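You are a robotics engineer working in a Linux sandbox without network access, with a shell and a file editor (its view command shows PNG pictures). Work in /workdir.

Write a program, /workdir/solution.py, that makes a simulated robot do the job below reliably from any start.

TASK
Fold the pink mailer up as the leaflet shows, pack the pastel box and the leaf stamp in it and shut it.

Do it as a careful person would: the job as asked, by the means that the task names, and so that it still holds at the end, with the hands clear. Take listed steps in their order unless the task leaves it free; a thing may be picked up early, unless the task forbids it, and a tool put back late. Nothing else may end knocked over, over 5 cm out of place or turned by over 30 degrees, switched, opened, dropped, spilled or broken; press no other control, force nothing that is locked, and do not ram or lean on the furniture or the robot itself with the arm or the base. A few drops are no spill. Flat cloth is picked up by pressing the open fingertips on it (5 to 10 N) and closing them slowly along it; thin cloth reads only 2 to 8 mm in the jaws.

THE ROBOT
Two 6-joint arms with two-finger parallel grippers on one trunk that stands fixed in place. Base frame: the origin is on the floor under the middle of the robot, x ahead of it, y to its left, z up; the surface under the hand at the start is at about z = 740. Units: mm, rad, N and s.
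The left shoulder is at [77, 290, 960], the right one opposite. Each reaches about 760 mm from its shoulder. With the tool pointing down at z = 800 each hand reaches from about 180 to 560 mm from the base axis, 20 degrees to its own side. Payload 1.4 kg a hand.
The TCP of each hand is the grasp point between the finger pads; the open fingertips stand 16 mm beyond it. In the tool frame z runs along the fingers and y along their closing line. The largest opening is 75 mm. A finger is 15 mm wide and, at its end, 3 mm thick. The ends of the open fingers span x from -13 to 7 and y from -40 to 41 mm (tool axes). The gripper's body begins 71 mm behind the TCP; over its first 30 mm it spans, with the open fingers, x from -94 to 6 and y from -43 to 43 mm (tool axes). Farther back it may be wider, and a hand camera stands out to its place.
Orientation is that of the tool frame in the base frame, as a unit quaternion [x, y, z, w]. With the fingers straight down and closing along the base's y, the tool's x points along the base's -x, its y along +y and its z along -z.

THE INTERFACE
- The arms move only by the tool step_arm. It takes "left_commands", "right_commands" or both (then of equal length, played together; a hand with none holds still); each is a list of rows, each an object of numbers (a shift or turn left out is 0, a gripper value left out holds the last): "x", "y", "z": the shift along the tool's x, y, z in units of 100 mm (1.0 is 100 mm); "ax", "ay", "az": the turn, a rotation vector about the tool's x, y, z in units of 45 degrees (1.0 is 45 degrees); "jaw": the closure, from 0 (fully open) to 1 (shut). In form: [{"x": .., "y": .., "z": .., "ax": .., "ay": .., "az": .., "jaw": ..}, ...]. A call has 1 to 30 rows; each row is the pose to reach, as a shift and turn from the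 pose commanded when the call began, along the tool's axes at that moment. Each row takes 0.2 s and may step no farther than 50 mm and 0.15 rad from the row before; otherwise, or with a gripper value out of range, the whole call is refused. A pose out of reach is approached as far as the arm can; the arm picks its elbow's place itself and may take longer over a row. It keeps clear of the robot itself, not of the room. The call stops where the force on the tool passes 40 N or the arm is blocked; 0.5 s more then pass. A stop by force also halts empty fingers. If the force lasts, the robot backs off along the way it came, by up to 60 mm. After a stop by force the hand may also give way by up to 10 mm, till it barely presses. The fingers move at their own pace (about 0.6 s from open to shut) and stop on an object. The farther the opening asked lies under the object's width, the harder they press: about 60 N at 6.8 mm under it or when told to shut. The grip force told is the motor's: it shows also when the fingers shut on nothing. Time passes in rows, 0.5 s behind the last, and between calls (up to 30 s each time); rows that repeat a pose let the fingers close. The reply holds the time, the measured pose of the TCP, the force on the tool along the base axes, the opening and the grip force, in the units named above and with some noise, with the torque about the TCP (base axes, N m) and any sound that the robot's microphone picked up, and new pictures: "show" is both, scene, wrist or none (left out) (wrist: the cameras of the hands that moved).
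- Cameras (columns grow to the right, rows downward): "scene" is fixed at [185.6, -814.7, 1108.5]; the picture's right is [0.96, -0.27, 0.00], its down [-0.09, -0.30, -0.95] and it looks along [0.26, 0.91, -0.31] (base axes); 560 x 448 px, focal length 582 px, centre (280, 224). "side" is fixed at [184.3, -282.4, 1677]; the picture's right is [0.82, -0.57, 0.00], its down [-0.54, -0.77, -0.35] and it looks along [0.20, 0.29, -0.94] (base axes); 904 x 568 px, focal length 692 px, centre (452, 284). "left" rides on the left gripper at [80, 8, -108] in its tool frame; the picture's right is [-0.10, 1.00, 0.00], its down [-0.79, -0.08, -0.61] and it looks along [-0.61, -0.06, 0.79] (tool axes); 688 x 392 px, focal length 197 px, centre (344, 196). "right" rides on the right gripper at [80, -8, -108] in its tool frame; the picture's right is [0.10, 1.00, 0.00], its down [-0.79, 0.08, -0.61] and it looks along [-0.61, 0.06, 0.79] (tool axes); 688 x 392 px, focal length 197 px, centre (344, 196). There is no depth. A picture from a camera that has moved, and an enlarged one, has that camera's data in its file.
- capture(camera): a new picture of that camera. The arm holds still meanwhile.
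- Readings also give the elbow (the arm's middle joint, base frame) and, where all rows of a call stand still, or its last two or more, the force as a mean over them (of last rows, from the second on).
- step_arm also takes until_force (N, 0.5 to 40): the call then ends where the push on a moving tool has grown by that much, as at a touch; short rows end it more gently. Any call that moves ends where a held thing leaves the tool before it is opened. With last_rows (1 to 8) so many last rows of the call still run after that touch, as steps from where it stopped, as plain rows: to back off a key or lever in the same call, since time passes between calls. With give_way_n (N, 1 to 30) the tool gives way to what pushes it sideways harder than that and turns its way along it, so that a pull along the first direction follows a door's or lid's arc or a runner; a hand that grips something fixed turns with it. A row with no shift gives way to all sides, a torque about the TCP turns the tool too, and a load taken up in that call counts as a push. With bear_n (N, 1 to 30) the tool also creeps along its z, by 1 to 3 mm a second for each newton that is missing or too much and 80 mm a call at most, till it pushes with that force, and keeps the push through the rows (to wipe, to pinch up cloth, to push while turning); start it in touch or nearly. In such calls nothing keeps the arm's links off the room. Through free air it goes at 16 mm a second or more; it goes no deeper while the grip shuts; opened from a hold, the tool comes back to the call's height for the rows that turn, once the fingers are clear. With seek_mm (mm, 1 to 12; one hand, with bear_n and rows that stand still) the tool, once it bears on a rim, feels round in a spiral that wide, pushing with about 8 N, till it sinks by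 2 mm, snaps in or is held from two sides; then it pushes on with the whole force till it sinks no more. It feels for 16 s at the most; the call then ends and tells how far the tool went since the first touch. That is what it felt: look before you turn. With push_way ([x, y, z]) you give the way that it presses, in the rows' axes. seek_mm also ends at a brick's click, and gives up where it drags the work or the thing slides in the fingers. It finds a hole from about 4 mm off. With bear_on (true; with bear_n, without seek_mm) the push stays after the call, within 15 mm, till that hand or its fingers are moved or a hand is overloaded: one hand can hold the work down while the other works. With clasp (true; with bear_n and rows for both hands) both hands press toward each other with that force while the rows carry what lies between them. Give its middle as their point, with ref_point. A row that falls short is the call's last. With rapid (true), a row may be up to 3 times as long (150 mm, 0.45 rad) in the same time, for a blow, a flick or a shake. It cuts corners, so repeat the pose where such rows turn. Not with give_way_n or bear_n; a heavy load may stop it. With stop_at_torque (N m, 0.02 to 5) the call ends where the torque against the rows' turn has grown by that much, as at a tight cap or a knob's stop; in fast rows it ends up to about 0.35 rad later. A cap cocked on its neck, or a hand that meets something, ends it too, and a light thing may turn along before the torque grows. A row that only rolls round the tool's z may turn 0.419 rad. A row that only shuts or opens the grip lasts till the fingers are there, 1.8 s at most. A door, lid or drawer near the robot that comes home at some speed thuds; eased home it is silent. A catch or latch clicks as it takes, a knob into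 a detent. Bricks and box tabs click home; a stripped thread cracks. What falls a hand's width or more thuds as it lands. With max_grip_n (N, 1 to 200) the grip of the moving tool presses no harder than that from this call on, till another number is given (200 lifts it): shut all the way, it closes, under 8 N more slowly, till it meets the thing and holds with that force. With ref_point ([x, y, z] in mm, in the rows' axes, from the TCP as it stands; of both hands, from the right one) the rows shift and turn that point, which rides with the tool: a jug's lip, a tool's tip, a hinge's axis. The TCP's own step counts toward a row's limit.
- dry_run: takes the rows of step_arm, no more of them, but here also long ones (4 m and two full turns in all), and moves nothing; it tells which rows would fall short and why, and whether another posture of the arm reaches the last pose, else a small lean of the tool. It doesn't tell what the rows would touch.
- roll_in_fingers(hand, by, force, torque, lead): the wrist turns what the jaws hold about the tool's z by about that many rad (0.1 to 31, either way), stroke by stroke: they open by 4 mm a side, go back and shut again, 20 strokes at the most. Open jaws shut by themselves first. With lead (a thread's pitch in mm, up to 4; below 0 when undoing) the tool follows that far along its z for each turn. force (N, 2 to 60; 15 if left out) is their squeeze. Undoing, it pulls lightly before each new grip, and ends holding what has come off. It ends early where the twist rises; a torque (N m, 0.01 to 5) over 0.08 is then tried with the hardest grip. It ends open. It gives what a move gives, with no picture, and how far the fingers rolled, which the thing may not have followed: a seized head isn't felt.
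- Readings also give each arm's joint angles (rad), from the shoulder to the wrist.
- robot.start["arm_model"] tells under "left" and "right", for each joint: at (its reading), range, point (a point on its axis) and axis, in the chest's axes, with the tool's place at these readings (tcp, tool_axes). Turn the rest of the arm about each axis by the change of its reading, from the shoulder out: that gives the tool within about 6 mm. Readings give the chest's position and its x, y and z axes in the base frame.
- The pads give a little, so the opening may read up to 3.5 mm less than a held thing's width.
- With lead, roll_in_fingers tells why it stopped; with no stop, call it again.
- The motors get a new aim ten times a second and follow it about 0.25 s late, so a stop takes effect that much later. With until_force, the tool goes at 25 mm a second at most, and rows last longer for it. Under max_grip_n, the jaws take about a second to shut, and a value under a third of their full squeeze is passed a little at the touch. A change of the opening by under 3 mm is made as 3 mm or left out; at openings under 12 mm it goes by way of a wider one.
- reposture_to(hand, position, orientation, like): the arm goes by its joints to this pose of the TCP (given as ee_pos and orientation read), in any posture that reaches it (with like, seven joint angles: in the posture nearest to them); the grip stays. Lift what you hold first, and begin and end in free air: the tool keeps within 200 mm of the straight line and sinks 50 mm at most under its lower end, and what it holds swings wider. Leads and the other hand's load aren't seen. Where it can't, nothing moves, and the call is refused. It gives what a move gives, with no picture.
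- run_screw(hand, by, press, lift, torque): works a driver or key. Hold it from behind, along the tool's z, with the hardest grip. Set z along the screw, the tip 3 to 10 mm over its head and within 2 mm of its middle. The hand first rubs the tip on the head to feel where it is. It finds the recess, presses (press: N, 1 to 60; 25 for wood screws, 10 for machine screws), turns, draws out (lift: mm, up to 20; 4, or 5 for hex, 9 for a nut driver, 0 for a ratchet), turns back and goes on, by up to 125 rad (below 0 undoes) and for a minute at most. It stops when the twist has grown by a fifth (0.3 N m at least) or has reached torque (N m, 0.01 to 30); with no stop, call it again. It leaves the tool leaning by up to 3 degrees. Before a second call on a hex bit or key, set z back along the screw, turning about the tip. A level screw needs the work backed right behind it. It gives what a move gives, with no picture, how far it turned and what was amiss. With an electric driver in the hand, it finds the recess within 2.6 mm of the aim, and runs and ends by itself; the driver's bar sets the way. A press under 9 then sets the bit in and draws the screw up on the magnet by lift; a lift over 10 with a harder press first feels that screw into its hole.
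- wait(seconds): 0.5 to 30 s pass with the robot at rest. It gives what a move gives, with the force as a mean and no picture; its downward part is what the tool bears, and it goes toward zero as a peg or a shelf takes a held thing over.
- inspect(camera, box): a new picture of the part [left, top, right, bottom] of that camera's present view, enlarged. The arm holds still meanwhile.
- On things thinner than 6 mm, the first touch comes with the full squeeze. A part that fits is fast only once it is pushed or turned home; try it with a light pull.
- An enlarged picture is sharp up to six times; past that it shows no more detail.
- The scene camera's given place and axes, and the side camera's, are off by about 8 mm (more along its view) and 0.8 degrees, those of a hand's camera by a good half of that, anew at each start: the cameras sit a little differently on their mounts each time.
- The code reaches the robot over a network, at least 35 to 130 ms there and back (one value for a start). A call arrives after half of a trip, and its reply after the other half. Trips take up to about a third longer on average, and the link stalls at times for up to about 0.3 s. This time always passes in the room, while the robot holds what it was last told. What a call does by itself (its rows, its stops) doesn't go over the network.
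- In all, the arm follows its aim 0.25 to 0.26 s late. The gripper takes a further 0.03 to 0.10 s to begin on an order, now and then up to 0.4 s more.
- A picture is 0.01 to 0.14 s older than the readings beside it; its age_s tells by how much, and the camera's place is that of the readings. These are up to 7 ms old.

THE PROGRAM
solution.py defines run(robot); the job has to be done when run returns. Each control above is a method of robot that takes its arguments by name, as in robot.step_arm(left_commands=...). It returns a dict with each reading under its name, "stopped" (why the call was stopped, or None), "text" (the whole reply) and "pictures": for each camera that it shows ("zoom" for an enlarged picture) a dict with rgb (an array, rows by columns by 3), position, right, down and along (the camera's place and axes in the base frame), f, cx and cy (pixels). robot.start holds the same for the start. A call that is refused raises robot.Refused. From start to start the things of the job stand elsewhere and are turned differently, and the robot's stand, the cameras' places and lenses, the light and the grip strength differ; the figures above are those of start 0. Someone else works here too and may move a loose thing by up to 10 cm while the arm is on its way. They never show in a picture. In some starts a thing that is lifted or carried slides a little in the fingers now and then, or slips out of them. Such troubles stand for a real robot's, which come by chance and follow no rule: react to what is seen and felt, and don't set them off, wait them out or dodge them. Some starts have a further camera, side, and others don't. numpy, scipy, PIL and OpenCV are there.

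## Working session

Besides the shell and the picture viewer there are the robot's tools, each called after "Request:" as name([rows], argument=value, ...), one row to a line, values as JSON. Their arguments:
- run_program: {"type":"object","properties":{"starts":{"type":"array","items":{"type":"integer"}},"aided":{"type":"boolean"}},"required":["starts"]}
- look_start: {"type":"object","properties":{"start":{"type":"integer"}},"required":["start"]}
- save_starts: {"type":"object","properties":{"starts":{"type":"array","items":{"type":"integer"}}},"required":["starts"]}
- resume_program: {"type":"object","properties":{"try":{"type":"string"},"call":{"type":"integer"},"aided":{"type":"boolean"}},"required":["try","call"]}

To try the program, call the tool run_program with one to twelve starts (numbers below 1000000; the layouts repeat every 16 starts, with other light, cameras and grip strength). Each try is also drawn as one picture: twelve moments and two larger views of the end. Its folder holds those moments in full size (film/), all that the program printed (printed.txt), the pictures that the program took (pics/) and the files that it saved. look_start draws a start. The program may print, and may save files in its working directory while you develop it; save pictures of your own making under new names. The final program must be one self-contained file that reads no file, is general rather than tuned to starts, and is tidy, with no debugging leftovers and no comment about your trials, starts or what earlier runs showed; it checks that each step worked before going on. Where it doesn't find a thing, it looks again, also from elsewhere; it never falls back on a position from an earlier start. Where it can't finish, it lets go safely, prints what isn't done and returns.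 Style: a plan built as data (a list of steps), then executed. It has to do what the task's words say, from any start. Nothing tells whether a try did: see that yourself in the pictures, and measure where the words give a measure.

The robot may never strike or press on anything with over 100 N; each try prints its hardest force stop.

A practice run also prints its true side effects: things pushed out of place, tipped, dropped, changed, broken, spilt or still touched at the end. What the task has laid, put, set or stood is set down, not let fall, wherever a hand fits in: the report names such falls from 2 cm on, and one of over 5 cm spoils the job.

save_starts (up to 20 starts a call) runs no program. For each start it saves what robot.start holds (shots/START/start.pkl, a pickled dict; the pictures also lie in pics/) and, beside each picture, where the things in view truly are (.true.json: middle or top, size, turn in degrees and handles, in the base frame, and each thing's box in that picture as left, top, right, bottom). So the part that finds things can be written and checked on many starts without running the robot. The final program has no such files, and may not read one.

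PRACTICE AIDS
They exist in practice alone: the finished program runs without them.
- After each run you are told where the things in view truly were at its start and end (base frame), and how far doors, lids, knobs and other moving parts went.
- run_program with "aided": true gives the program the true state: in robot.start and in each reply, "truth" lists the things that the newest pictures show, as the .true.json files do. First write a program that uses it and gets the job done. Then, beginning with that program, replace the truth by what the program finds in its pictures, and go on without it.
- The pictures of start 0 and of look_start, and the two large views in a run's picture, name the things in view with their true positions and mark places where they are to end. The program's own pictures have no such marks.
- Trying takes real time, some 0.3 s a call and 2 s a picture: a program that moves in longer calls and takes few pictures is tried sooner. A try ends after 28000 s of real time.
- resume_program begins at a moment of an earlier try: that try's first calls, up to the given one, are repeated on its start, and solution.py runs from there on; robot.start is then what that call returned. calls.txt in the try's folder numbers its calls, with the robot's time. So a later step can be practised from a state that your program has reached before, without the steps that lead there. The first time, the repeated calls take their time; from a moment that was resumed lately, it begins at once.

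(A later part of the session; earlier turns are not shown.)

```bash
cd /workdir && cat dev/a_geom.py dev/b_arm.py
```

```text
import math
from dataclasses import astuple, dataclass

import cv2
import numpy as np
from scipy.optimize import least_squares
from scipy.spatial.transform import Rotation

# ----------------------------------------------------------------------------------------------
# Geometry (mm; angles in degrees unless they are joint angles)
# ----------------------------------------------------------------------------------------------
DEG = math.pi / 180
TABLE = 740.0
DOWN = np.diag([-1.0, 1.0, -1.0])
SIDE = {"left": 1, "right": -1}
HAND = {1: "left", -1: "right"}


def vec(*values):
    return np.array(values, float)


def unit(v):
    return v / (np.linalg.norm(v, axis=-1, keepdims=True) + 1e-12)


def rot(v):
    """Rotation matrix of a rotation vector (rad)."""
    return cv2.Rodrigues(np.asarray(v, float))[0]


def rotvec(R):
    return Rotation.from_matrix(R).as_rotvec()


def rx(a):
    c, s = math.cos(a), math.sin(a)
    return np.array([[1, 0, 0], [0, c, -s], [0, s, c]])


def ry(a):
    c, s = math.cos(a), math.sin(a)
    return np.array([[c, 0, s], [0, 1, 0], [-s, 0, c]])


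def rz(a):
    c, s = math.cos(a), math.sin(a)
    return np.array([[c, -s, 0], [s, c, 0], [0, 0, 1]])


def attitude(roll=0.0, ahead=0.0, left=0.0):
    """Tool axes: fingers down, their flared side turned `roll` to the left of straight ahead,
    then tilted so that the tips point `ahead` degrees forward and `left` degrees to the left."""
    return rot(vec(left, -ahead, 0) * DEG) @ rz(roll * DEG) @ DOWN


class Trouble(Exception):
    """A step cannot be finished."""


# ----------------------------------------------------------------------------------------------
# Arms
# ----------------------------------------------------------------------------------------------
WRIST_TO_TCP = vec(44, 0, 166.8)
TCP_TO_TIP = vec(-1, 0, 16)
TIP_CORNER = vec(5.2, 0, 15.7)      # the corner of the shut fingers that their camera sees
JOINT_LOW = vec(-2.58, -1.53, 0.05, -1.535, 0.04, -2.055)
JOINT_HIGH = vec(3.0, 2.05, 3.05, 1.535, 3.1, 2.055)
PLAY = vec(0.2, 0.08, 0.08, 0.05, 0.1, 0.07) * DEG
FRICTION = vec(0.3, 0.95, 0.8, 0.55, 0.55, 0.5) * DEG
STIFFNESS = vec(80, 80, 80, 11, 10, 10)     # N m per rad
LENS = {"left": (vec(79.8, 7.8, -108.3), rot([-0.49557, -0.54752, 1.6019])),
        "right": (vec(79.8, -7.8, -108.3), rot([-0.53341, -0.48375, 1.41611]))}


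def forward(side, q):
    """TCP pose at the joint angles q."""
    turn, pitch = rz(-side * q[0]), ry(q[1] + q[2] + q[3])
    wrist = rx(-side * (q[4] - math.pi / 2)) @ rz(-side * q[5])
    p = (vec(20, 0, 0) + ry(q[1]) @ vec(0, 0, 264) + ry(q[1] + q[2]) @ vec(-60, 0, 245)
         + pitch @ (vec(0, 0, 73.5) + wrist @ WRIST_TO_TCP))
    return vec(60, 300 * side, 960) + turn @ p, turn @ pitch @ wrist


def inverse(side, p, R):
    """Joint angles of a TCP pose, or None beyond the arm's length."""
    w = p - R @ WRIST_TO_TCP - vec(60, 300 * side, 960)
    heading = math.atan2(w[1], w[0])
    M = rz(-heading) @ R
    pitch = math.atan2(M[0, 2], M[2, 2]) % (2 * math.pi)
    r, z = math.hypot(w[0], w[1]) - 20 - 73.5 * math.sin(pitch), w[2] - 73.5 * math.cos(pitch)
    fore = math.hypot(60, 245)
    c = (r * r + z * z - 264 ** 2 - fore ** 2) / (2 * 264 * fore)
    if abs(c) > 1:
        return None
    bend = math.acos(c)
    shoulder = math.atan2(r, z) - math.atan2(fore * math.sin(bend), 264 + fore * c)
    elbow = bend + math.atan2(60, 245)
    return vec(-side * heading, shoulder, elbow, pitch - shoulder - elbow,
               math.pi / 2 + side * math.asin(np.clip(M[1, 2], -1, 1)),
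               -side * math.atan2(M[1, 0], M[1, 1]))


def strain(side, q, point, force):
    """How far the joints must be commanded beyond q for a point of the tool to push with `force`."""
    def place(q):
        p, R = forward(side, q)
        return p + R @ point
    if not force.any():
        return np.zeros(6)
    return np.array([(place(q + 1e-3 * e) - place(q)) @ force for e in np.eye(6)]) / STIFFNESS


def tip_depth(R, opening=0.0):
    """How far the lowest point of the fingertips lies under their middle."""
    return 5.0 * abs(R[2, 0]) + (1.5 + opening / 2) * abs(R[2, 1]) + 1 - abs(R[2, 2])


def sag(q):
    """How much gravity loads each joint, as a share of the shoulder's full load."""
    upper, fore, hand = math.sin(q[1]), math.sin(q[1] + q[2] - 0.24), math.sin(q[1] + q[2] + q[3])
    return vec(0, 0.8 * upper + 0.45 * fore + 0.12 * hand, 0.45 * fore + 0.12 * hand, 0.24 * hand, 0, 0)


@dataclass
class Aim:
    """A waypoint of a hand. What is left out stays as it was."""
    p: np.ndarray = None        # the end of the working finger's pad
    R: np.ndarray = None
    gap: float = None           # between the pads
    push: np.ndarray = None     # N, at p
    finger: float = None        # which one works: -1 or 1 along the tool's y, 0 for their middle
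    shut: bool = None           # the jaws squeeze what keeps them `gap` apart

    def after(self, last):
        aim = Aim(*(old if new is None else new for old, new in zip(astuple(last), astuple(self))))
        if self.p is None:
            aim.p = last.p + last.R[:, 1] * (aim.finger - last.finger) * last.gap / 2
        return aim

    def middle(self):
        return self.p - self.R[:, 1] * self.finger * self.gap / 2

    def towards(self, other, t):
        """The aim a share t of the way to another one."""
        start = Aim(finger=other.finger).after(self)
        p, gap, push, finger = (a + t * (b - a) for a, b in (
            (start.p, other.p), (self.gap, other.gap), (self.push, other.push), (self.finger, other.finger)))
        R = self.R @ rot(t * rotvec(self.R.T @ other.R))
        return Aim(p + R[:, 1] * (finger - other.finger) * gap / 2, R, gap, push, finger, other.shut)


class Arm:
    """One arm. Poses are those of the middle of the fingertips, as they truly stand.

    `errors` holds what the readings leave out: joint offsets (6), the shift (3) and tilt (2) of
    the arm's foot, the shift (3) and turn (3) of the camera on its mount, and the joints' sag."""

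    SPREAD = np.r_[[3.0] * 6, 8, 8, 4, 0.4, 0.4, [4.0] * 3, [0.5] * 3, 0.6]

    def __init__(self, name):
        self.name, self.side = name, SIDE[name]
        self.errors = np.zeros(18)
        self.friction = FRICTION.copy()
        self.droop = np.zeros(6)
        self.way = np.zeros(6)       # the way each joint last moved, -1 to 1
        self.trim = np.zeros(6)      # extra joint command found by settling
        self.q = self.sent = self.aim = self.wanted = None

    def foot(self, errors):
        tilt = rot(vec(errors[9], errors[10], 0) * DEG)
        base = vec(60, 300 * self.side, 919)
        return base - tilt @ base + errors[6:9], tilt

    def tip_at(self, q, way, errors):
        p, R = forward(self.side, q + (errors[:6] + errors[17] * sag(q)) * DEG - PLAY * way)
        shift, tilt = self.foot(errors)
        return shift + tilt @ (p + R @ TCP_TO_TIP), tilt @ R

    def lens_at(self, q, way, errors):
        p, R = self.tip_at(q, way, errors)
        place, axes = LENS[self.name]
        return p + R @ (place - TCP_TO_TIP + errors[11:14]), R @ rot(errors[14:17] * DEG) @ axes

    def tip(self):
        return self.tip_at(self.q, self.way, self.errors)

    def joints_for(self, p, R):
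        shift, tilt = self.foot(self.errors)
        q = inverse(self.side, tilt.T @ (p - R @ TCP_TO_TIP - shift), tilt.T @ R)
        if q is None:
            return None
        q = q - self.errors[:6] * DEG
        return q - self.errors[17] * sag(q) * DEG

    def room(self, p, R):
        """How far (rad) a pose is from the nearest joint limit or from a stretched elbow."""
        q = self.joints_for(p, R)
        return -1.0 if q is None else min((q - JOINT_LOW).min(), (JOINT_HIGH - q).min(), q[2] - 0.4)

    def read(self, reply):
        q = np.delete(np.array(reply[self.name + "_joint angles"], float), 2)
        self.q, self.width = q, reply[self.name + "_gripper_width"]
        self.force = np.array(reply[self.name + "_ft_force"], float)

    def command(self, aim):
        """The row to send for an aim: it leads each joint by its friction and by the push."""
        if self.room(aim.middle(), aim.R) < -0.1:
            raise Trouble(f"the {self.name} hand cannot reach {np.round(aim.p)}")
        q = self.joints_for(aim.middle(), aim.R)
        step = (q - self.wanted) / (0.12 * DEG)
        way = np.clip(self.way + step, -1, 1)
        self.trim *= np.exp(-np.abs(step) / 30) * (np.abs(way - self.way) < 0.5)
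        self.way, self.wanted, self.aim = way, q, aim
        return self.lead()

    def lead(self):
        aim = self.aim
        q = (self.wanted + self.way * (self.friction + PLAY) + self.droop + self.trim
             + strain(self.side, self.wanted, TCP_TO_TIP + vec(0, aim.finger * aim.gap / 2, 0), aim.push))
        return *forward(self.side, np.clip(q, JOINT_LOW, JOINT_HIGH)), 0.0 if aim.shut else aim.gap

    def lag(self):
        return self.wanted + self.way * PLAY - self.q

    def felt(self):
        """The force that the working finger exerts, from how far the joints are held back."""
        point = TCP_TO_TIP + vec(0, self.aim.finger * self.aim.gap / 2, 0)
        give = np.array([strain(self.side, self.q, point, e) for e in np.eye(3)]).T
        return self.aim.push + np.linalg.lstsq(give / FRICTION[:, None],
                                               (self.lag() + self.trim) / FRICTION, rcond=None)[0]

    def learn_friction(self, ways, lags):
        """Correct the lead from how far the joints lagged after moves in free air."""
        for j in range(6):
            A = np.c_[ways[:, j], np.ones(len(ways))]
            more, bias = np.linalg.solve(A.T @ A + np.eye(2), A.T @ lags[:, j])
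            self.friction[j] += more
            self.droop[j] += bias

    def recentre(self):
        """After new errors: the same joint angles now mean another pose."""
        self.aim = Aim(*self.tip_at(self.wanted, np.zeros(6), self.errors), finger=0).after(self.aim)


class Rig:
    """Both arms and the cameras."""

    def __init__(self, robot):
        self.robot = robot
        self.arms = {name: Arm(name) for name in SIDE}
        self.heard = ""
        self.take(robot.start)
        for arm in self.arms.values():
            arm.aim = Aim(*arm.tip(), arm.width, np.zeros(3), 0, False)

    def call(self, control, **arguments):
        return getattr(self.robot, control)(**arguments)

    def take(self, reply):
        self.reply = reply
        self.heard += str(reply.get("sound") or "")
        for arm in self.arms.values():
            arm.read(reply)
        return reply

    def anchor(self, name, aim=None):
        """Go to an aim by the joints, which also makes the commanded pose known."""
        arm = self.arms[name]
        arm.aim = (aim or Aim(*arm.tip(), push=np.zeros(3), finger=0)).after(arm.aim)
        arm.wanted = arm.joints_for(arm.aim.middle(), arm.aim.R)
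        arm.way, arm.trim = np.zeros(6), np.zeros(6)
        arm.sent = p, R = arm.lead()[:2]
        self.take(self.call("reposture_to", hand=name, position=p.tolist(),
                            orientation=Rotation.from_matrix(R).as_quat().tolist(),
                            like=np.insert(arm.wanted, 2, 0.0).tolist()))

    def move(self, paths, speed=30.0, hold=0, **options):
        """Run each hand through its aims, at `speed` mm a row. Two hands pass theirs together."""
        paths = {n: p if isinstance(p, list) else [p] for n, p in paths.items()}
        rows = {n: [] for n in paths}
        legs = max(len(p) for p in paths.values())
        for leg in range(legs):
            ends = {n: (self.arms[n].aim, (p[leg] if leg < len(p) else Aim()).after(self.arms[n].aim))
                    for n, p in paths.items()}
            count = math.ceil(max(max(np.linalg.norm(b.middle() - a.middle()) / speed,
                                      np.linalg.norm(rotvec(a.R.T @ b.R)) / min(0.1, speed * 0.012),
                                      np.linalg.norm(b.push - a.push) / 4, 1) for a, b in ends.values()))
            shares = list(np.arange(1, count + 1) / count)
            if leg == legs - 1 and speed > 12:
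                shares[-1:] = [1 - 0.45 / count, 1 - 0.15 / count, 1.0]
            for n, (a, b) in ends.items():
                rows[n] += [self.arms[n].command(a.towards(b, t)) for t in shares]
        return self.play({n: r + r[-1:] * hold for n, r in rows.items()}, **options)

    def play(self, rows, **options):
        """Send commanded TCP poses, halving steps that are too long for one row."""
        k, last = 0, {n: self.arms[n].sent for n in rows}
        while k < len(next(iter(rows.values()))):
            turns = {n: rotvec(last[n][1].T @ rows[n][k][1]) for n in rows}
            if any(np.linalg.norm(rows[n][k][0] - last[n][0]) > 48
                   or np.linalg.norm(turns[n]) > 0.145 for n in rows):
                for n in rows:
                    rows[n].insert(k, ((last[n][0] + rows[n][k][0]) / 2,
                                       last[n][1] @ rot(turns[n] / 2), rows[n][k][2]))
            else:
                last, k = {n: rows[n][k] for n in rows}, k + 1
        size = math.ceil(k / math.ceil(k / 30))
        for first in range(0, k, size):
            commands = {}
            for n in rows:
                (p0, R0), part = self.arms[n].sent, rows[n][first:first + size]
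                commands[n + "_commands"] = [
                    dict(zip(("x", "y", "z", "ax", "ay", "az", "jaw"),
                             map(float, (*(R0.T @ (p - p0) / 100), *(rotvec(R0.T @ R) / (45 * DEG)),
                                         np.clip(1 - opening / 75, 0, 1)))))
                    for p, R, opening in part]
                self.arms[n].sent = part[-1][:2]
            reply = self.take(self.call("step_arm", **commands, **options))
            if reply["stopped"] or "out of reach" in reply["text"]:
                raise Trouble(reply["stopped"] or "a pose is out of reach")
        return self.reply

    def miss(self, name):
        arm = self.arms[name]
        return arm.tip()[0] - arm.aim.middle()

    def settle(self, *names, within=0.8):
        """In free air, take out what is left between the wanted and the measured joint angles."""
        for _ in range(4):
            late = [self.arms[n] for n in names if np.linalg.norm(self.miss(n)) > within]
            if not late:
                return
            for arm in late:
                lag = arm.lag()
                off = np.abs(lag) > 0.07 * DEG
                back = off & (lag * arm.way < 0)
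                arm.trim = np.where(back, -np.sign(lag) * 0.15 * arm.friction,
                                    arm.trim + off * np.clip(lag, -DEG, DEG))
                arm.way = np.where(back, np.sign(lag), arm.way)
            self.play({arm.name: [arm.lead()] for arm in late})
```

```bash
cd /workdir && cat dev/e_model.py dev/h_job.py dev/z_dev.py
```

```text
# ----------------------------------------------------------------------------------------------
# The mailer as hinged panels
# ----------------------------------------------------------------------------------------------
def mirrored(half):
    return half + [(u, -v) for u, v in half[::-1]]


def list_panels():
    """Name: (parent, a point of the hinge, the way out from it, outline), all as on the flat blank."""
    panels = {
        "floor": (None, (0, 0), (1, 0), mirrored([(-51.6, 88.3), (51.6, 88.3)])),
        "front": ("floor", (-51.6, 0), (-1, 0), mirrored(
            [(-102, 2.5), (-107.2, 9.5), (-112.5, 11), (-112.5, 85.6), (-51.6, 85.6)])),
        "back": ("floor", (51.6, 0), (1, 0), mirrored([(51.6, 85.6), (112.4, 85.6)])),
        "lid": ("back", (112.4, 0), (1, 0), mirrored([(112.4, 78), (212.2, 78)])),
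        "tuck": ("lid", (212.2, 0), (1, 0), mirrored(
            [(212.2, 73), (245, 73), (253.5, 71.3), (260.7, 66.5), (265.5, 59.4), (267.2, 51)]))}
    ear = [(54.8, 85), (54.8, 130), (58, 133), (95, 133), (109, 108), (110.7, 85)]
    for hand, s in SIDE.items():
        for name, parent, v, outline in (
                ("front ear", "front", 85, [(-u, v) for u, v in ear]),
                ("back ear", "back", 85, ear),
                ("wing", "lid", 77, [(115, 77), (116.5, 88), (122, 100), (131, 110), (143, 120),
                                     (157.5, 129.5), (188, 129.5), (206, 77)]),
                ("outer wall", "floor", 88.3, [(-53, 88.3), (-53, 149.3), (53, 149.3), (53, 88.3)]),
                ("wall top", hand + " outer wall", 149.3, [(-49, 149.3), (-49, 156.1), (49, 156.1), (49, 149.3)]),
                ("inner wall", hand + " wall top", 156.1, [(-49, 156.1), (-46, 215.7), (-9.5, 215.7), (-8, 218.5),
                                                           (8, 218.5), (9.5, 215.7), (46, 215.7), (49, 156.1)])):
            panels[f"{hand} {name}"] = (parent, (np.mean(outline, 0)[0], s * v), (0, s),
                                        [(u, s * v) for u, v in outline])
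    return panels


PANELS = list_panels()


class Mailer:
    """Where the mailer stands (x, y, turn) and how far each panel is folded."""

    def __init__(self, pose, folds=None, tilt=0.0):
        """`tilt` tips it up about the foot of its front wall."""
        self.pose = np.array(pose, float)
        self.folds = {name: 0.0 for name in PANELS if name != "floor"} | (folds or {})
        origin, axes = placed(self.pose)
        self.axes = axes @ ry(-tilt * DEG)
        self.origin = origin + (axes - self.axes) @ vec(-53, 0, 0)

    def folded(self, folds):
        return Mailer(self.pose, self.folds | folds)

    def frame(self, name):
        """Shift and turn that take a point of the flat blank to where its panel has it now."""
        parent, hinge, out, _ = PANELS[name]
        if parent is None:
            return self.origin, self.axes
        shift, axes = self.frame(parent)
        pivot, turn = vec(*hinge, CARD / 2), rot(vec(out[1], -out[0], 0) * self.folds[name] * DEG)
        return shift + axes @ (pivot - turn @ pivot), axes @ turn

    def at(self, u, v, z, panel="floor"):
        shift, axes = self.frame(panel)
        return shift + axes @ vec(u, v, z)

    def way(self, u, v, z, panel="floor"):
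        return self.frame(panel)[1] @ vec(u, v, z)

    def turned(self, roll=0.0, ahead=0.0, left=0.0):
        return self.axes @ attitude(roll, ahead, left)

# ----------------------------------------------------------------------------------------------
# The job
# ----------------------------------------------------------------------------------------------
# Looks at the flat blank for the left hand (mirrored for the right one):
# fingertips ahead of, beside and above the blank's middle; roll, tilt ahead, tilt inwards.
SURVEY = [(60, 90, 150, 0, 0, 0), (20, 30, 110, -45, 20, 10), (-10, -10, 130, -90, 5, 25),
          (-20, 60, 70, -100, -10, 5), (30, 20, 120, -125, 15, 10), (90, 30, 80, -20, 25, 30),
          (100, 90, 140, 35, 15, 10), (60, 130, 70, 10, -10, 20), (0, 70, 190, -60, 0, 30)]


class Job:
    def __init__(self, robot):
        self.rig = Rig(robot)
        self.arms = self.rig.arms
        self.casts = {name: colour_cast(data["rgb"]) for name, data in robot.start["pictures"].items()}
        self.scene = robot.start["pictures"]["scene"]
        self.scene = Picture(self.scene, self.casts["scene"], "scene")
        self.pose = None

    # ---- looking ------------------------------------------------------------------------------
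    def picture(self, camera, around=None, radius=0.0):
        """A new picture with its camera's calibrated pose, enlarged around a point if given."""
        if around is None:
            data = self.rig.call("capture", camera=camera)["pictures"][camera]
        else:
            x, y = self.scene.project(around)
            r = radius * self.scene.f / np.linalg.norm(around - self.scene.p)
            rows, columns = self.scene.rgb.shape[:2]
            box = np.clip([x - r, y - 0.8 * r, x + r, y + 0.8 * r], 0, [columns, rows] * 2)
            data = self.rig.call("inspect", camera=camera, box=[int(v) for v in box])["pictures"]["zoom"]
        picture = Picture(data, self.casts[camera], camera)
        if camera in self.arms:
            arm = self.arms[camera]
            place, axes = LENS[camera]
            arm.q = inverse(arm.side, picture.p - picture.R @ axes.T @ place, picture.R @ axes.T)
            picture.p, picture.R = arm.lens_at(arm.q, arm.way, arm.errors)
        else:
            picture.p, picture.R = self.scene.p, self.scene.R
        return picture

    def rest_pose(self, name):
        side = SIDE[name]
        return Aim(vec(290, side * 330, 1000), attitude(-side * 30, 15), 0.0, np.zeros(3), 0, False)

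    def rest(self, *names):
        self.rig.move({n: self.rest_pose(n) for n in names or SIDE}, speed=40)

    def calibrate(self):
        for name in SIDE:
            self.rig.anchor(name)
        self.rest()
        pose, share = find_blank([self.picture("scene")])
        views = []
        for name, side in SIDE.items():
            arm, lags = self.arms[name], []
            for ahead, beside, above, roll, forth, inwards in SURVEY:
                R = attitude(side * roll, forth, -side * inwards)
                p = vec(max(pose[0] + ahead, 300), pose[1] + side * beside, TABLE + above)
                while arm.room(p, R) < 0.08:
                    p += 0.1 * (vec(330, side * 170, p[2]) - p)
                    R = R @ rot(0.05 * rotvec(R.T @ attitude(-side * 40, 10, -side * 10)))
                self.rig.move({name: Aim(p, R)}, speed=40)
                picture = self.picture(name)
                seen = camera_on_blank(picture, pose)
                lags.append((arm.way.copy(), arm.lag()))
                if seen:
                    views.append((name, arm.q, arm.way.copy(), *seen))
            arm.learn_friction(*map(np.array, zip(*lags)))
            self.note("friction", arm.friction / DEG * 10, arm.droop / DEG * 10)
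            self.rest(name)
        self.pose, misfit = fit_arms(self.arms, pose, views, {}, [])
        self.note("pose", self.pose, misfit, *[a.errors for a in self.arms.values()])
        picture = self.picture("scene", vec(self.pose[0] + 50, self.pose[1], TABLE), 290)
        on_blank = camera_on_blank(picture, pose)
        rays, touches = {}, []
        for name, side in SIDE.items():
            arm = self.arms[name]
            arm.recentre()
            R = attitude(-side * 45, 8, -side * 8)
            spot = max((self.at(u, v, 0) for u in (-30, 0, 30) for v in (0, side * 40, side * 110)),
                       key=lambda p: min(arm.room(p, R), 0.3) - 0.001 * np.linalg.norm(p - self.at(0, 0, 0)))
            self.rig.move({name: [Aim(spot + vec(0, 0, 90), R), Aim(spot + vec(0, 0, 25))]})
            data = self.rig.call("inspect", camera=name, box=[290, 150, 400, 215])["pictures"]["zoom"]
            ray = fingertip_ray(Picture(data, self.casts[name], name), name)
            if ray is not None:
                rays[name] = ray
            self.rig.move({name: Aim(spot + vec(0, 0, -9))}, speed=6)
            seen = camera_on_blank(self.picture(name), self.pose)
            self.note("touch", name, ray, arm.tip()[0] - spot, seen is not None)
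            touches.append((name, arm.q, arm.way.copy()))
            if seen:
                views.append((name, arm.q, arm.way.copy(), *seen))
            self.rig.move({name: [Aim(spot + vec(0, 0, 90)), self.rest_pose(name)]}, speed=40)
        self.pose, misfit = fit_arms(self.arms, self.pose, views, rays, touches)
        self.note("pose", self.pose, misfit, *[a.errors for a in self.arms.values()])
        origin, axes = placed(self.pose)
        self.scene.p, self.scene.R = origin + axes @ on_blank[0], axes @ on_blank[1]
        for arm in self.arms.values():
            arm.recentre()

    def note(self, *words):
        pass

    def at(self, u, v, z):
        origin, axes = placed(self.pose)
        return origin + axes @ vec(u, v, z)

    def turned(self, roll=0.0, ahead=0.0, left=0.0):
        return rz(self.pose[2] * DEG) @ attitude(roll, ahead, left)


# ======== development harness ========
import pickle, time, os, traceback
from PIL import Image
np.set_printoptions(precision=1, suppress=True, linewidth=220)
LOG = open("log.txt", "w")
def log(*w):
    print(*[round(x, 2) if isinstance(x, float) else x for x in w], file=LOG, flush=True)
Job.note = lambda self, *w: log(f"[{self.rig.n}]", *w)
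def _call(self, control, **a):
    self.n += 1
    r = getattr(self.robot, control)(**a)
    odd = [l for l in r.get('text', '').split('\n') if not l.startswith(('t:', 'left_', 'right_', 'chest', 'truth')) and 'joints allow' not in l]
    if odd and control in ('step_arm', 'reposture_to', 'wait'): log(f'[{self.n}] TEXT', ' / '.join(odd)[:500])
    return r
Rig.n = 0
DRY = False
Rig.call = _call
def save(job, tag):
    r, job.rig.robot = job.rig.robot, None
    rep, job.rig.reply = job.rig.reply, None
    d = dict(job.__dict__); d['rig'] = dict(job.rig.__dict__); d['arms'] = {n: dict(a.__dict__) for n, a in job.arms.items()}
    for a in d['arms'].values(): a['aim'] = astuple(a['aim'])
    d.pop('last',None); d.pop('box',None); d['boxs']=(job.box.pose,job.box.folds) if hasattr(job,'box') else None
    d['rig'].pop('arms'); d['scene'] = {k: v for k, v in job.scene.__dict__.items() if k in ('p', 'R', 'f', 'c', 'rgb', 'camera')}
    pickle.dump(d, open(f"st_{tag}_{job.rig.n}.pkl", "wb"))
    job.rig.robot, job.rig.reply = r, rep
def load(robot, blob):
    import base64, zlib
    d = pickle.loads(zlib.decompress(base64.b64decode(blob)))
    job = Job.__new__(Job); job.__dict__.update(d)
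    job.rig = Rig.__new__(Rig); job.rig.__dict__.update(d['rig']); job.rig.robot = robot
    job.arms = job.rig.arms = {n: Arm(n) for n in SIDE}
    for n in SIDE:
        a = d['arms'][n]; a['aim'] = Aim(*a['aim']) if 'aim' in a else Aim(*a['goal'], a['opening'], np.zeros(3), 0, False)
        job.arms[n].__dict__.update(a)
    if d.get('boxs'): job.box=Mailer(*d['boxs'])
    job.scene = Picture.__new__(Picture); job.scene.__dict__.update(d['scene'])
    return job
SHORT = {'front wall': 'F', 'back wall': 'B', 'lid': 'L', 'tuck flap': 'T', 'front ear': 'fe', 'back ear': 'be', 'outer wall': 'o', 'wall top': 't', 'inner wall': 'i', 'lid wing': 'w'}
def truth_line(r):
    out = []
    for t in r.get('truth') or []:
        n = t['name'].replace('pink mailer ', '')
        if 'now' in t:
            if abs(t['now']) < 0.5: continue
            s = n[0] if n.startswith(('left', 'right')) else ''
            out.append(f"{s}{SHORT[n.replace('left ', '').replace('right ', '')]}={t['now']:.1f}")
        elif n == 'pink mailer': out.insert(0, 'M%d,%d,%d %d t%d' % (*t['centre'], t['yaw'] + 90, t['tilt']))
    return ' '.join(out[:1] + sorted(out[1:]))
def local(job, name):
    o, a = placed(job.pose); return a.T @ (job.arms[name].tip()[0] - o)
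def snap(job, tag, cam='scene', at=(0, 0, 40), half=150):
    """Enlarged picture of a fixed camera (or a hand's picture), saved under a tag, and the truth logged."""
    if cam in SIDE:
        r = job.rig.call('capture', camera=cam); im = r['pictures'][cam]['rgb']
    else:
        P = job.fixed[cam]; d = job.at(*at) - P['position']; z = d @ P['along']
        x = P['cx'] + P['f'] * (d @ P['right']) / z; y = P['cy'] + P['f'] * (d @ P['down']) / z; q = half * P['f'] / z; H, W = P['shape']
        r = job.rig.call('inspect', camera=cam, box=[int(max(0, x - q)), int(max(0, y - q * H / W)), int(min(W, x + q)), int(min(H, y + q * H / W))]); im = r['pictures']['zoom']['rgb']
    Image.fromarray(im).save(f"s{job.rig.n:03d}_{tag}.jpg", quality=92)
    job.note(tag, truth_line(r), '| L', local(job, 'left'), 'R', local(job, 'right'))
def run(robot):
    if RESUME: job = load(robot, RESUME)
    else:
        job = Job(robot)
        job.fixed = {c: {**{k: np.array(v) for k, v in p.items() if k != 'rgb'}, 'shape': p['rgb'].shape[:2]} for c, p in robot.start['pictures'].items() if c not in SIDE}
    try: experiment(job)
    except Exception: log(traceback.format_exc()); print(traceback.format_exc()[-400:])
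def step(job,tag,moves,speed=3,**k):
    job.tag=tag
    r=job.rig.move(moves,speed=speed,**k)
    A=placed(job.pose)[1]; w=[]; job.last=r
    for n in moves:
        a=job.arms[n]; w+=['|',n[0].upper(),flocal(job,n,a.aim.finger),'miss',A.T@job.rig.miss(n),'f',A.T@a.felt(),'w',a.width]
    job.note(tag,truth_line(r),*w, r.get('sound') or '')
    return r
def zoom(job,tag,name='right',box=(270,130,420,215)):
    r=job.rig.call('inspect',camera=name,box=list(box)); Image.fromarray(r['pictures']['zoom']['rgb']).save(f"s{job.rig.n:03d}_{tag}.jpg",quality=92)
def fpose(p,R,op,sgn,F=None):
    """pose of the hand whose finger on side sgn (tool y) has its pad's end at p"""
    return p-R@vec(0,sgn*op/2,0),R,op,F
def flocal(job,name,sgn):
    o,a=placed(job.pose); p,R=job.arms[name].tip(); return a.T@(p+R@vec(0,sgn*job.arms[name].width/2,0)-o)
def way(job,*v): return placed(job.pose)[1]@vec(*v)
UP=vec(0,0,1)
def lever(job,h,H,o,Lr,roll,angles,grip=8,press=20,d=11,pre=(0,0),tag='',speed=3,phi=3,release=True):
    """H hinge point (u,v), o outward (u,v)"""
    g=job.rig; A=placed(job.pose)[1]; H=job.at(*H,0); o=A@vec(*o,0); k=np.cross(o,UP)
    R0=job.turned(roll,*pre); fin=-np.sign(R0[:,1]@o)
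    pin=H-d*o+UP*(3+tip_depth(R0)-tip_depth(job.turned(roll)))
    def lean(a):
        e=vec(d+Lr*math.cos(a*DEG),Lr*math.sin(a*DEG)-2)
        return rot(k*math.atan2(e[1],e[0]))@R0,np.linalg.norm(e)
    g.move({h:[Aim(pin+UP*60,R0,75,finger=fin),Aim(pin+UP*6)]}); g.settle(h)
    step(job,tag+'down',{h:[Aim(pin,rot(-k*phi*DEG)@R0),Aim(push=-UP*press)]})
    step(job,tag+'shut',{h:Aim(gap=d+Lr,shut=True)},hold=5,max_grip_n=grip)
    for a in angles:
        R,w=lean(a)
        step(job,tag+f'a{a}',{h:Aim(pin,R,w,-UP*press)},speed=speed)
        if job.arms[h].width<Lr-4: break
    if release:
        step(job,tag+'open',{h:Aim(gap=75,shut=False)},hold=3,max_grip_n=200)
        step(job,tag+'off',{h:[Aim(push=np.zeros(3)),Aim(pin+UP*70)]},speed=30)

def sync(job,r=None):
    """aided: take the mailer's state from the truth (kept in the arms' calibrated frame)"""
    r=r or job.rig.reply or job.rig.call('wait',seconds=0.5)
    if not hasattr(job,'box'): job.box=Mailer(job.pose)
    T={t['name']:t for t in r.get('truth') or []}
    if 'pink mailer' not in T: return job.box
    t=T['pink mailer']; true=vec(*t['centre'][:2],t['yaw']+90)
    piv={k:vec(*T['pink mailer '+k]['pivot'][:2]) for k in ('left inner wall','right inner wall') if 'pink mailer '+k in T}
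    folds={n[12:].replace('lid wing','wing').replace(' flap','').replace('front wall','front').replace('back wall','back'):t['now'] for n,t in T.items() if 'now' in t}
    job.pose=true+vec(-2.2,1.7,0.3); job.box=Mailer(job.pose,job.box.folds|folds)
    return job.box

def about(aim,point,axis,angle,turn=None):
    Q=rot(axis*angle*DEG); T=Q if turn is None else rot(axis*turn*DEG)
    return Aim(point+Q@(aim.p-point),T@aim.R)
Z=np.zeros(3)
def look(job): return job.box if DRY else sync(job)
def hold(job,h):
    b=job.box; s=SIDE[h]; R=b.turned(-s*90,0,-s*35)
    step(job,'hold',{h:[Aim(b.at(0,s*140,130),R,60,Z,0),Aim(b.at(0,s*45,100)),Aim(b.at(0,s*45,15)),Aim(b.at(0,s*45,7)),Aim(push=-UP*18)]},speed=25)
def unhold(job,h):
    b=job.box; s=SIDE[h]
    job.rig.move({h:[Aim(push=Z),Aim(b.at(0,s*55,100)),Aim(b.at(-10,s*190,120)),Aim(b.at(-10,s*200,130),b.turned(0,10,-s*25))]})
def ears(job,h):
    s=SIDE[h]; b=job.box; g=job.rig
    for wall,k in (('back',1),('front',-1)):
        name=f'{h} {wall} ear'
        def at(e,f=1.3,up=0):
            m=job.box.folded({name:e}); I=lambda *x: np.interp(e,[0,45,90,150],x)
            R=b.turned(s*85,0,-s*20) if k<0 else b.turned(s*85,I(0,5,20,25),-s*I(32,32,28,22))
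            return Aim(m.at(k*(51.6+16),s*(85+38),-I(3,4,6,5),name)+UP*up,R,0,m.way(0,0,1,name)*f)
        a=at(-20,0)
        step(job,name,{h:[Aim(a.p+b.way(0,s*50,70),a.R,0),a]},speed=30)
        job.box=job.box.folded({name:155})
        step(job,'fold',{h:[at(e) for e in (10,40,70,100,130,155)]},speed=8,hold=12)
        job.box=job.box.folded({name:85})
        a=at(75,0)
        step(job,'ret',{h:[at(120,0),at(95,0),a,Aim(a.p+b.way(0,s*70,60))]},speed=14)
def leave(job,h):
    """up and out to the side"""
    b=job.box; s=SIDE[h]; p=b.axes.T@(job.arms[h].aim.p-b.origin)
    job.rig.move({h:[Aim(push=Z),Aim(b.at(p[0],p[1]+s*15,100)),Aim(b.at(-15,s*195,115),finger=0),Aim(b.at(-15,s*200,120),b.turned(0,20,-s*25))]})
def hold_strip(job,h):
    b=job.box; s=SIDE[h]
    step(job,'holdS',{h:[Aim(b.at(-5,s*160,80),b.turned(s*90,0,-s*22),68,Z,0),Aim(b.at(-5,s*141,20)),Aim(b.at(-5,s*141,6)),Aim(push=-UP*22)]},speed=25)
def hold_floor(job,h):
    b=job.box; s=SIDE[h]; R=b.turned(-s*90,3,-s*27)
    step(job,'holdF',{h:[Aim(b.at(-5,s*190,120),R,24,Z,0),Aim(b.at(0,s*45,100)),Aim(b.at(0,s*33,20)),Aim(b.at(0,s*33,7)),Aim(push=-UP*16)]},speed=25)
def rod(job,h,a,f=1):
    b=job.box; s=SIDE[h]; I=lambda *x: np.interp(a,[50,70,90,110,135],x); m=b.folded({'back':a})
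    return Aim(m.at(51.6+I(105,115,130,130,120),s*I(70,55,10,-20,-20),-I(10,7,5,4,4),'back'),b.turned(0,I(8,0,0,5,10),-s*I(66,60,42,25,15)),0,m.way(0,0,1,'back')*I(1,2,2,2,2)*f)
def nudge(job,h):
    b=job.box; s=SIDE[h]
    def at(a,f=0,off=4):
        m=b.folded({'front':a}); return Aim(m.at(-(51.6+45),s*65,-off,'front'),b.turned(s*70,8,-s*25),0,m.way(0,0,1,'front')*f)
    a=at(50)
    step(job,'nudgeF',{h:[Aim(a.p+b.way(0,s*90,40),a.R),Aim(a.p+b.way(0,s*40,0)),a,at(75,1),at(93,3)]},speed=20)
    step(job,'ret',{h:[a,Aim(a.p+b.way(0,s*130,50))]},speed=20)
    a=rod(job,h,55,0)
    step(job,'nudgeB',{h:[Aim(b.at(20,s*200,100),a.R),Aim(a.p+b.way(0,s*110,0)),a,rod(job,h,70,0.3),rod(job,h,82,.5),rod(job,h,92,.7)]},speed=20)
    step(job,'ret',{h:[rod(job,h,70,0),a,Aim(a.p+b.way(0,s*110,0)),Aim(b.at(20,s*200,100))]},speed=20)
def pinch_strip(job,h):
    b=job.box; s=SIDE[h]; g=job.rig; arm=job.arms[h]
    pin=b.at(-24,s*143,3.5)
    def lean(a):
        e=vec(13+59.6*math.cos(a*DEG),59.6*math.sin(a*DEG)-2)
        return rot(b.way(s,0,0)*math.atan2(e[1],e[0]))@b.turned(0,14,0),np.linalg.norm(e)
    R,w=lean(-1); fin=-np.sign(R[:,1]@b.way(0,s,0))
    g.move({h:[Aim(pin+b.way(0,s*20,80),R,75,finger=fin),Aim(pin+UP*8)]}); g.settle(h)
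    step(job,'down',{h:[Aim(pin+b.way(0,s*2,0),R,75),Aim(push=-UP*12)]},speed=4)
    step(job,'shut',{h:Aim(pin,gap=w,shut=True)},hold=5,max_grip_n=7)
    step(job,'press',{h:Aim(push=-UP*20)})
    step(job,f'lean',{h:[Aim(pin,*lean(a)) for a in (15,28,38)]},speed=4,hold=12)
    step(job,'open',{h:[Aim(gap=75,shut=False),Aim(),Aim(push=Z),Aim(pin+b.way(0,s*30,60),b.turned(0,14,0))]},max_grip_n=200,speed=12)
def lift_strip(job,h,C=4,top=42):
    b=job.box; s=SIDE[h]; g=job.rig; wall=h+' inner wall'
    R=b.turned(0,6,-s*12); fin=np.sign(R[:,1]@b.way(0,s,0))
    def edge(a,out=0,c=C):
        m=b.folded({h+' outer wall':a})
        return Aim(m.at(-24,s*(215.7+out),1.0,wall),push=m.way(0,-s*c,np.clip(a/5,0,1)*1.0,wall))
    p=edge(0,10).p
    g.move({h:[Aim(p+UP*80,R,60,Z,fin),Aim(p+UP*10)]})
    step(job,'down',{h:Aim(p-UP,push=-UP*4)},speed=5)
    step(job,'edge',{h:Aim(edge(0).p-UP,push=edge(0).push-UP*3)},speed=3,hold=1)
    for a in (5,15,28,top):
        job.box=b.folded({h+' outer wall':a})
        step(job,f'a{a}',{h:edge(a)},speed=5)
    g.call('wait',seconds=2)
    step(job,'off',{h:[edge(25,0,1),edge(15,20,0)]},speed=10)
def roll_strip(job,h):
    g=job.rig; b=job.box; s=SIDE[h]; wall=h+' inner wall'; far=HAND[-s]
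    def state(o,w):
        t=np.interp(w,[0,30,60,90,120,160,180],[0,15,42,65,78,79,75])
        return b.folded({h+' outer wall':o,h+' wall top':t,wall:w-t})
    def at(o,w,rho,lam,f=1,off=2.5,u=-12,ahead=16):
        m=state(o,w)
        return Aim(m.at(u,s*(156.1+rho),-off,wall),b.turned(0,ahead,-s*lam),0,m.way(0,0,f,wall),0)
    a=at(0,0,85,52,f=0,off=-8); c=at(0,0,48,52,f=0,off=-8)
    step(job,'hook',{h:[Aim(a.p+UP*20,a.R,0,Z,0),a,c]},speed=10)
    job.box=state(90,90)
    step(job,'raise',{h:[at(*x) for x in [(25,10,45,52),(50,15,42,50),(75,15,36,45),(89,25,30,45,1.5),(89,58,25,42,2.5),(90,88,22,40,4)]]},speed=8)
    a=at(90,88,50,-36,0,off=3,u=-14)
    g.move({far:[Aim(push=Z),Aim(b.at(-5,-s*40,60)),Aim(b.at(-14,-s*40,100),a.R,0),Aim(a.p+UP*15)]})
    step(job,'take',{far:[a,at(90,105,49,-36,2,u=-14)]},speed=5)
    R=b.turned(0,16,-s*48); top=b.at(-10,s*82,66.5)
    step(job,'cap',{h:[Aim(job.arms[h].aim.p+UP*8,push=Z),Aim(top+UP*8,R),Aim(top,push=-UP*6)]},speed=5)
    job.box=state(90,160)
    step(job,'w160',{far:[at(90,w,48,-36,2.4,u=-8) for w in (125,145,160)]},speed=6)
    save(job,'w160')
    seat(job,h)
def seat(job,h):
    g=job.rig; b=job.box; s=SIDE[h]; far=HAND[-s]; top=b.at(-32,s*76,66.5)
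    R=job.arms[far].aim.R; low=-np.sign(R[:,1]@b.way(0,s,0)); foot=b.at(-8,s*54,5.5)
    step(job,'foot',{far:[Aim(foot+UP*3,R,9,b.way(0,s*2,-1),low),Aim(foot,push=b.way(0,s*1,-6)),Aim(push=-UP*20)]},speed=4,hold=2)
    step(job,'ease',{h:[Aim(job.arms[h].aim.p+UP*8,push=Z),Aim(top+UP*7,b.turned(0,8,-s*58))]},speed=8)
    job.box=b.folded({h+' inner wall':100})
    step(job,f'gap',{far:[Aim(foot,gap=x) for x in (15,21,27,33)]},hold=2)
    step(job,'press',{h:[Aim(top,push=-UP*4),Aim(push=-UP*26)]},hold=1)
    step(job,'relax',{far:[Aim(foot,push=b.way(0,0,-6)),Aim(push=Z),Aim(foot+b.way(0,-s*8,1))]},speed=1.5)
    step(job,'foff',{far:[Aim(gap=0,finger=0),Aim(b.at(-14,0,50)),Aim(b.at(-14,-s*40,100))]},speed=15)
    step(job,'noff',{h:[Aim(push=Z),Aim(top+b.way(0,s*20,25))]},speed=10,hold=2)
```

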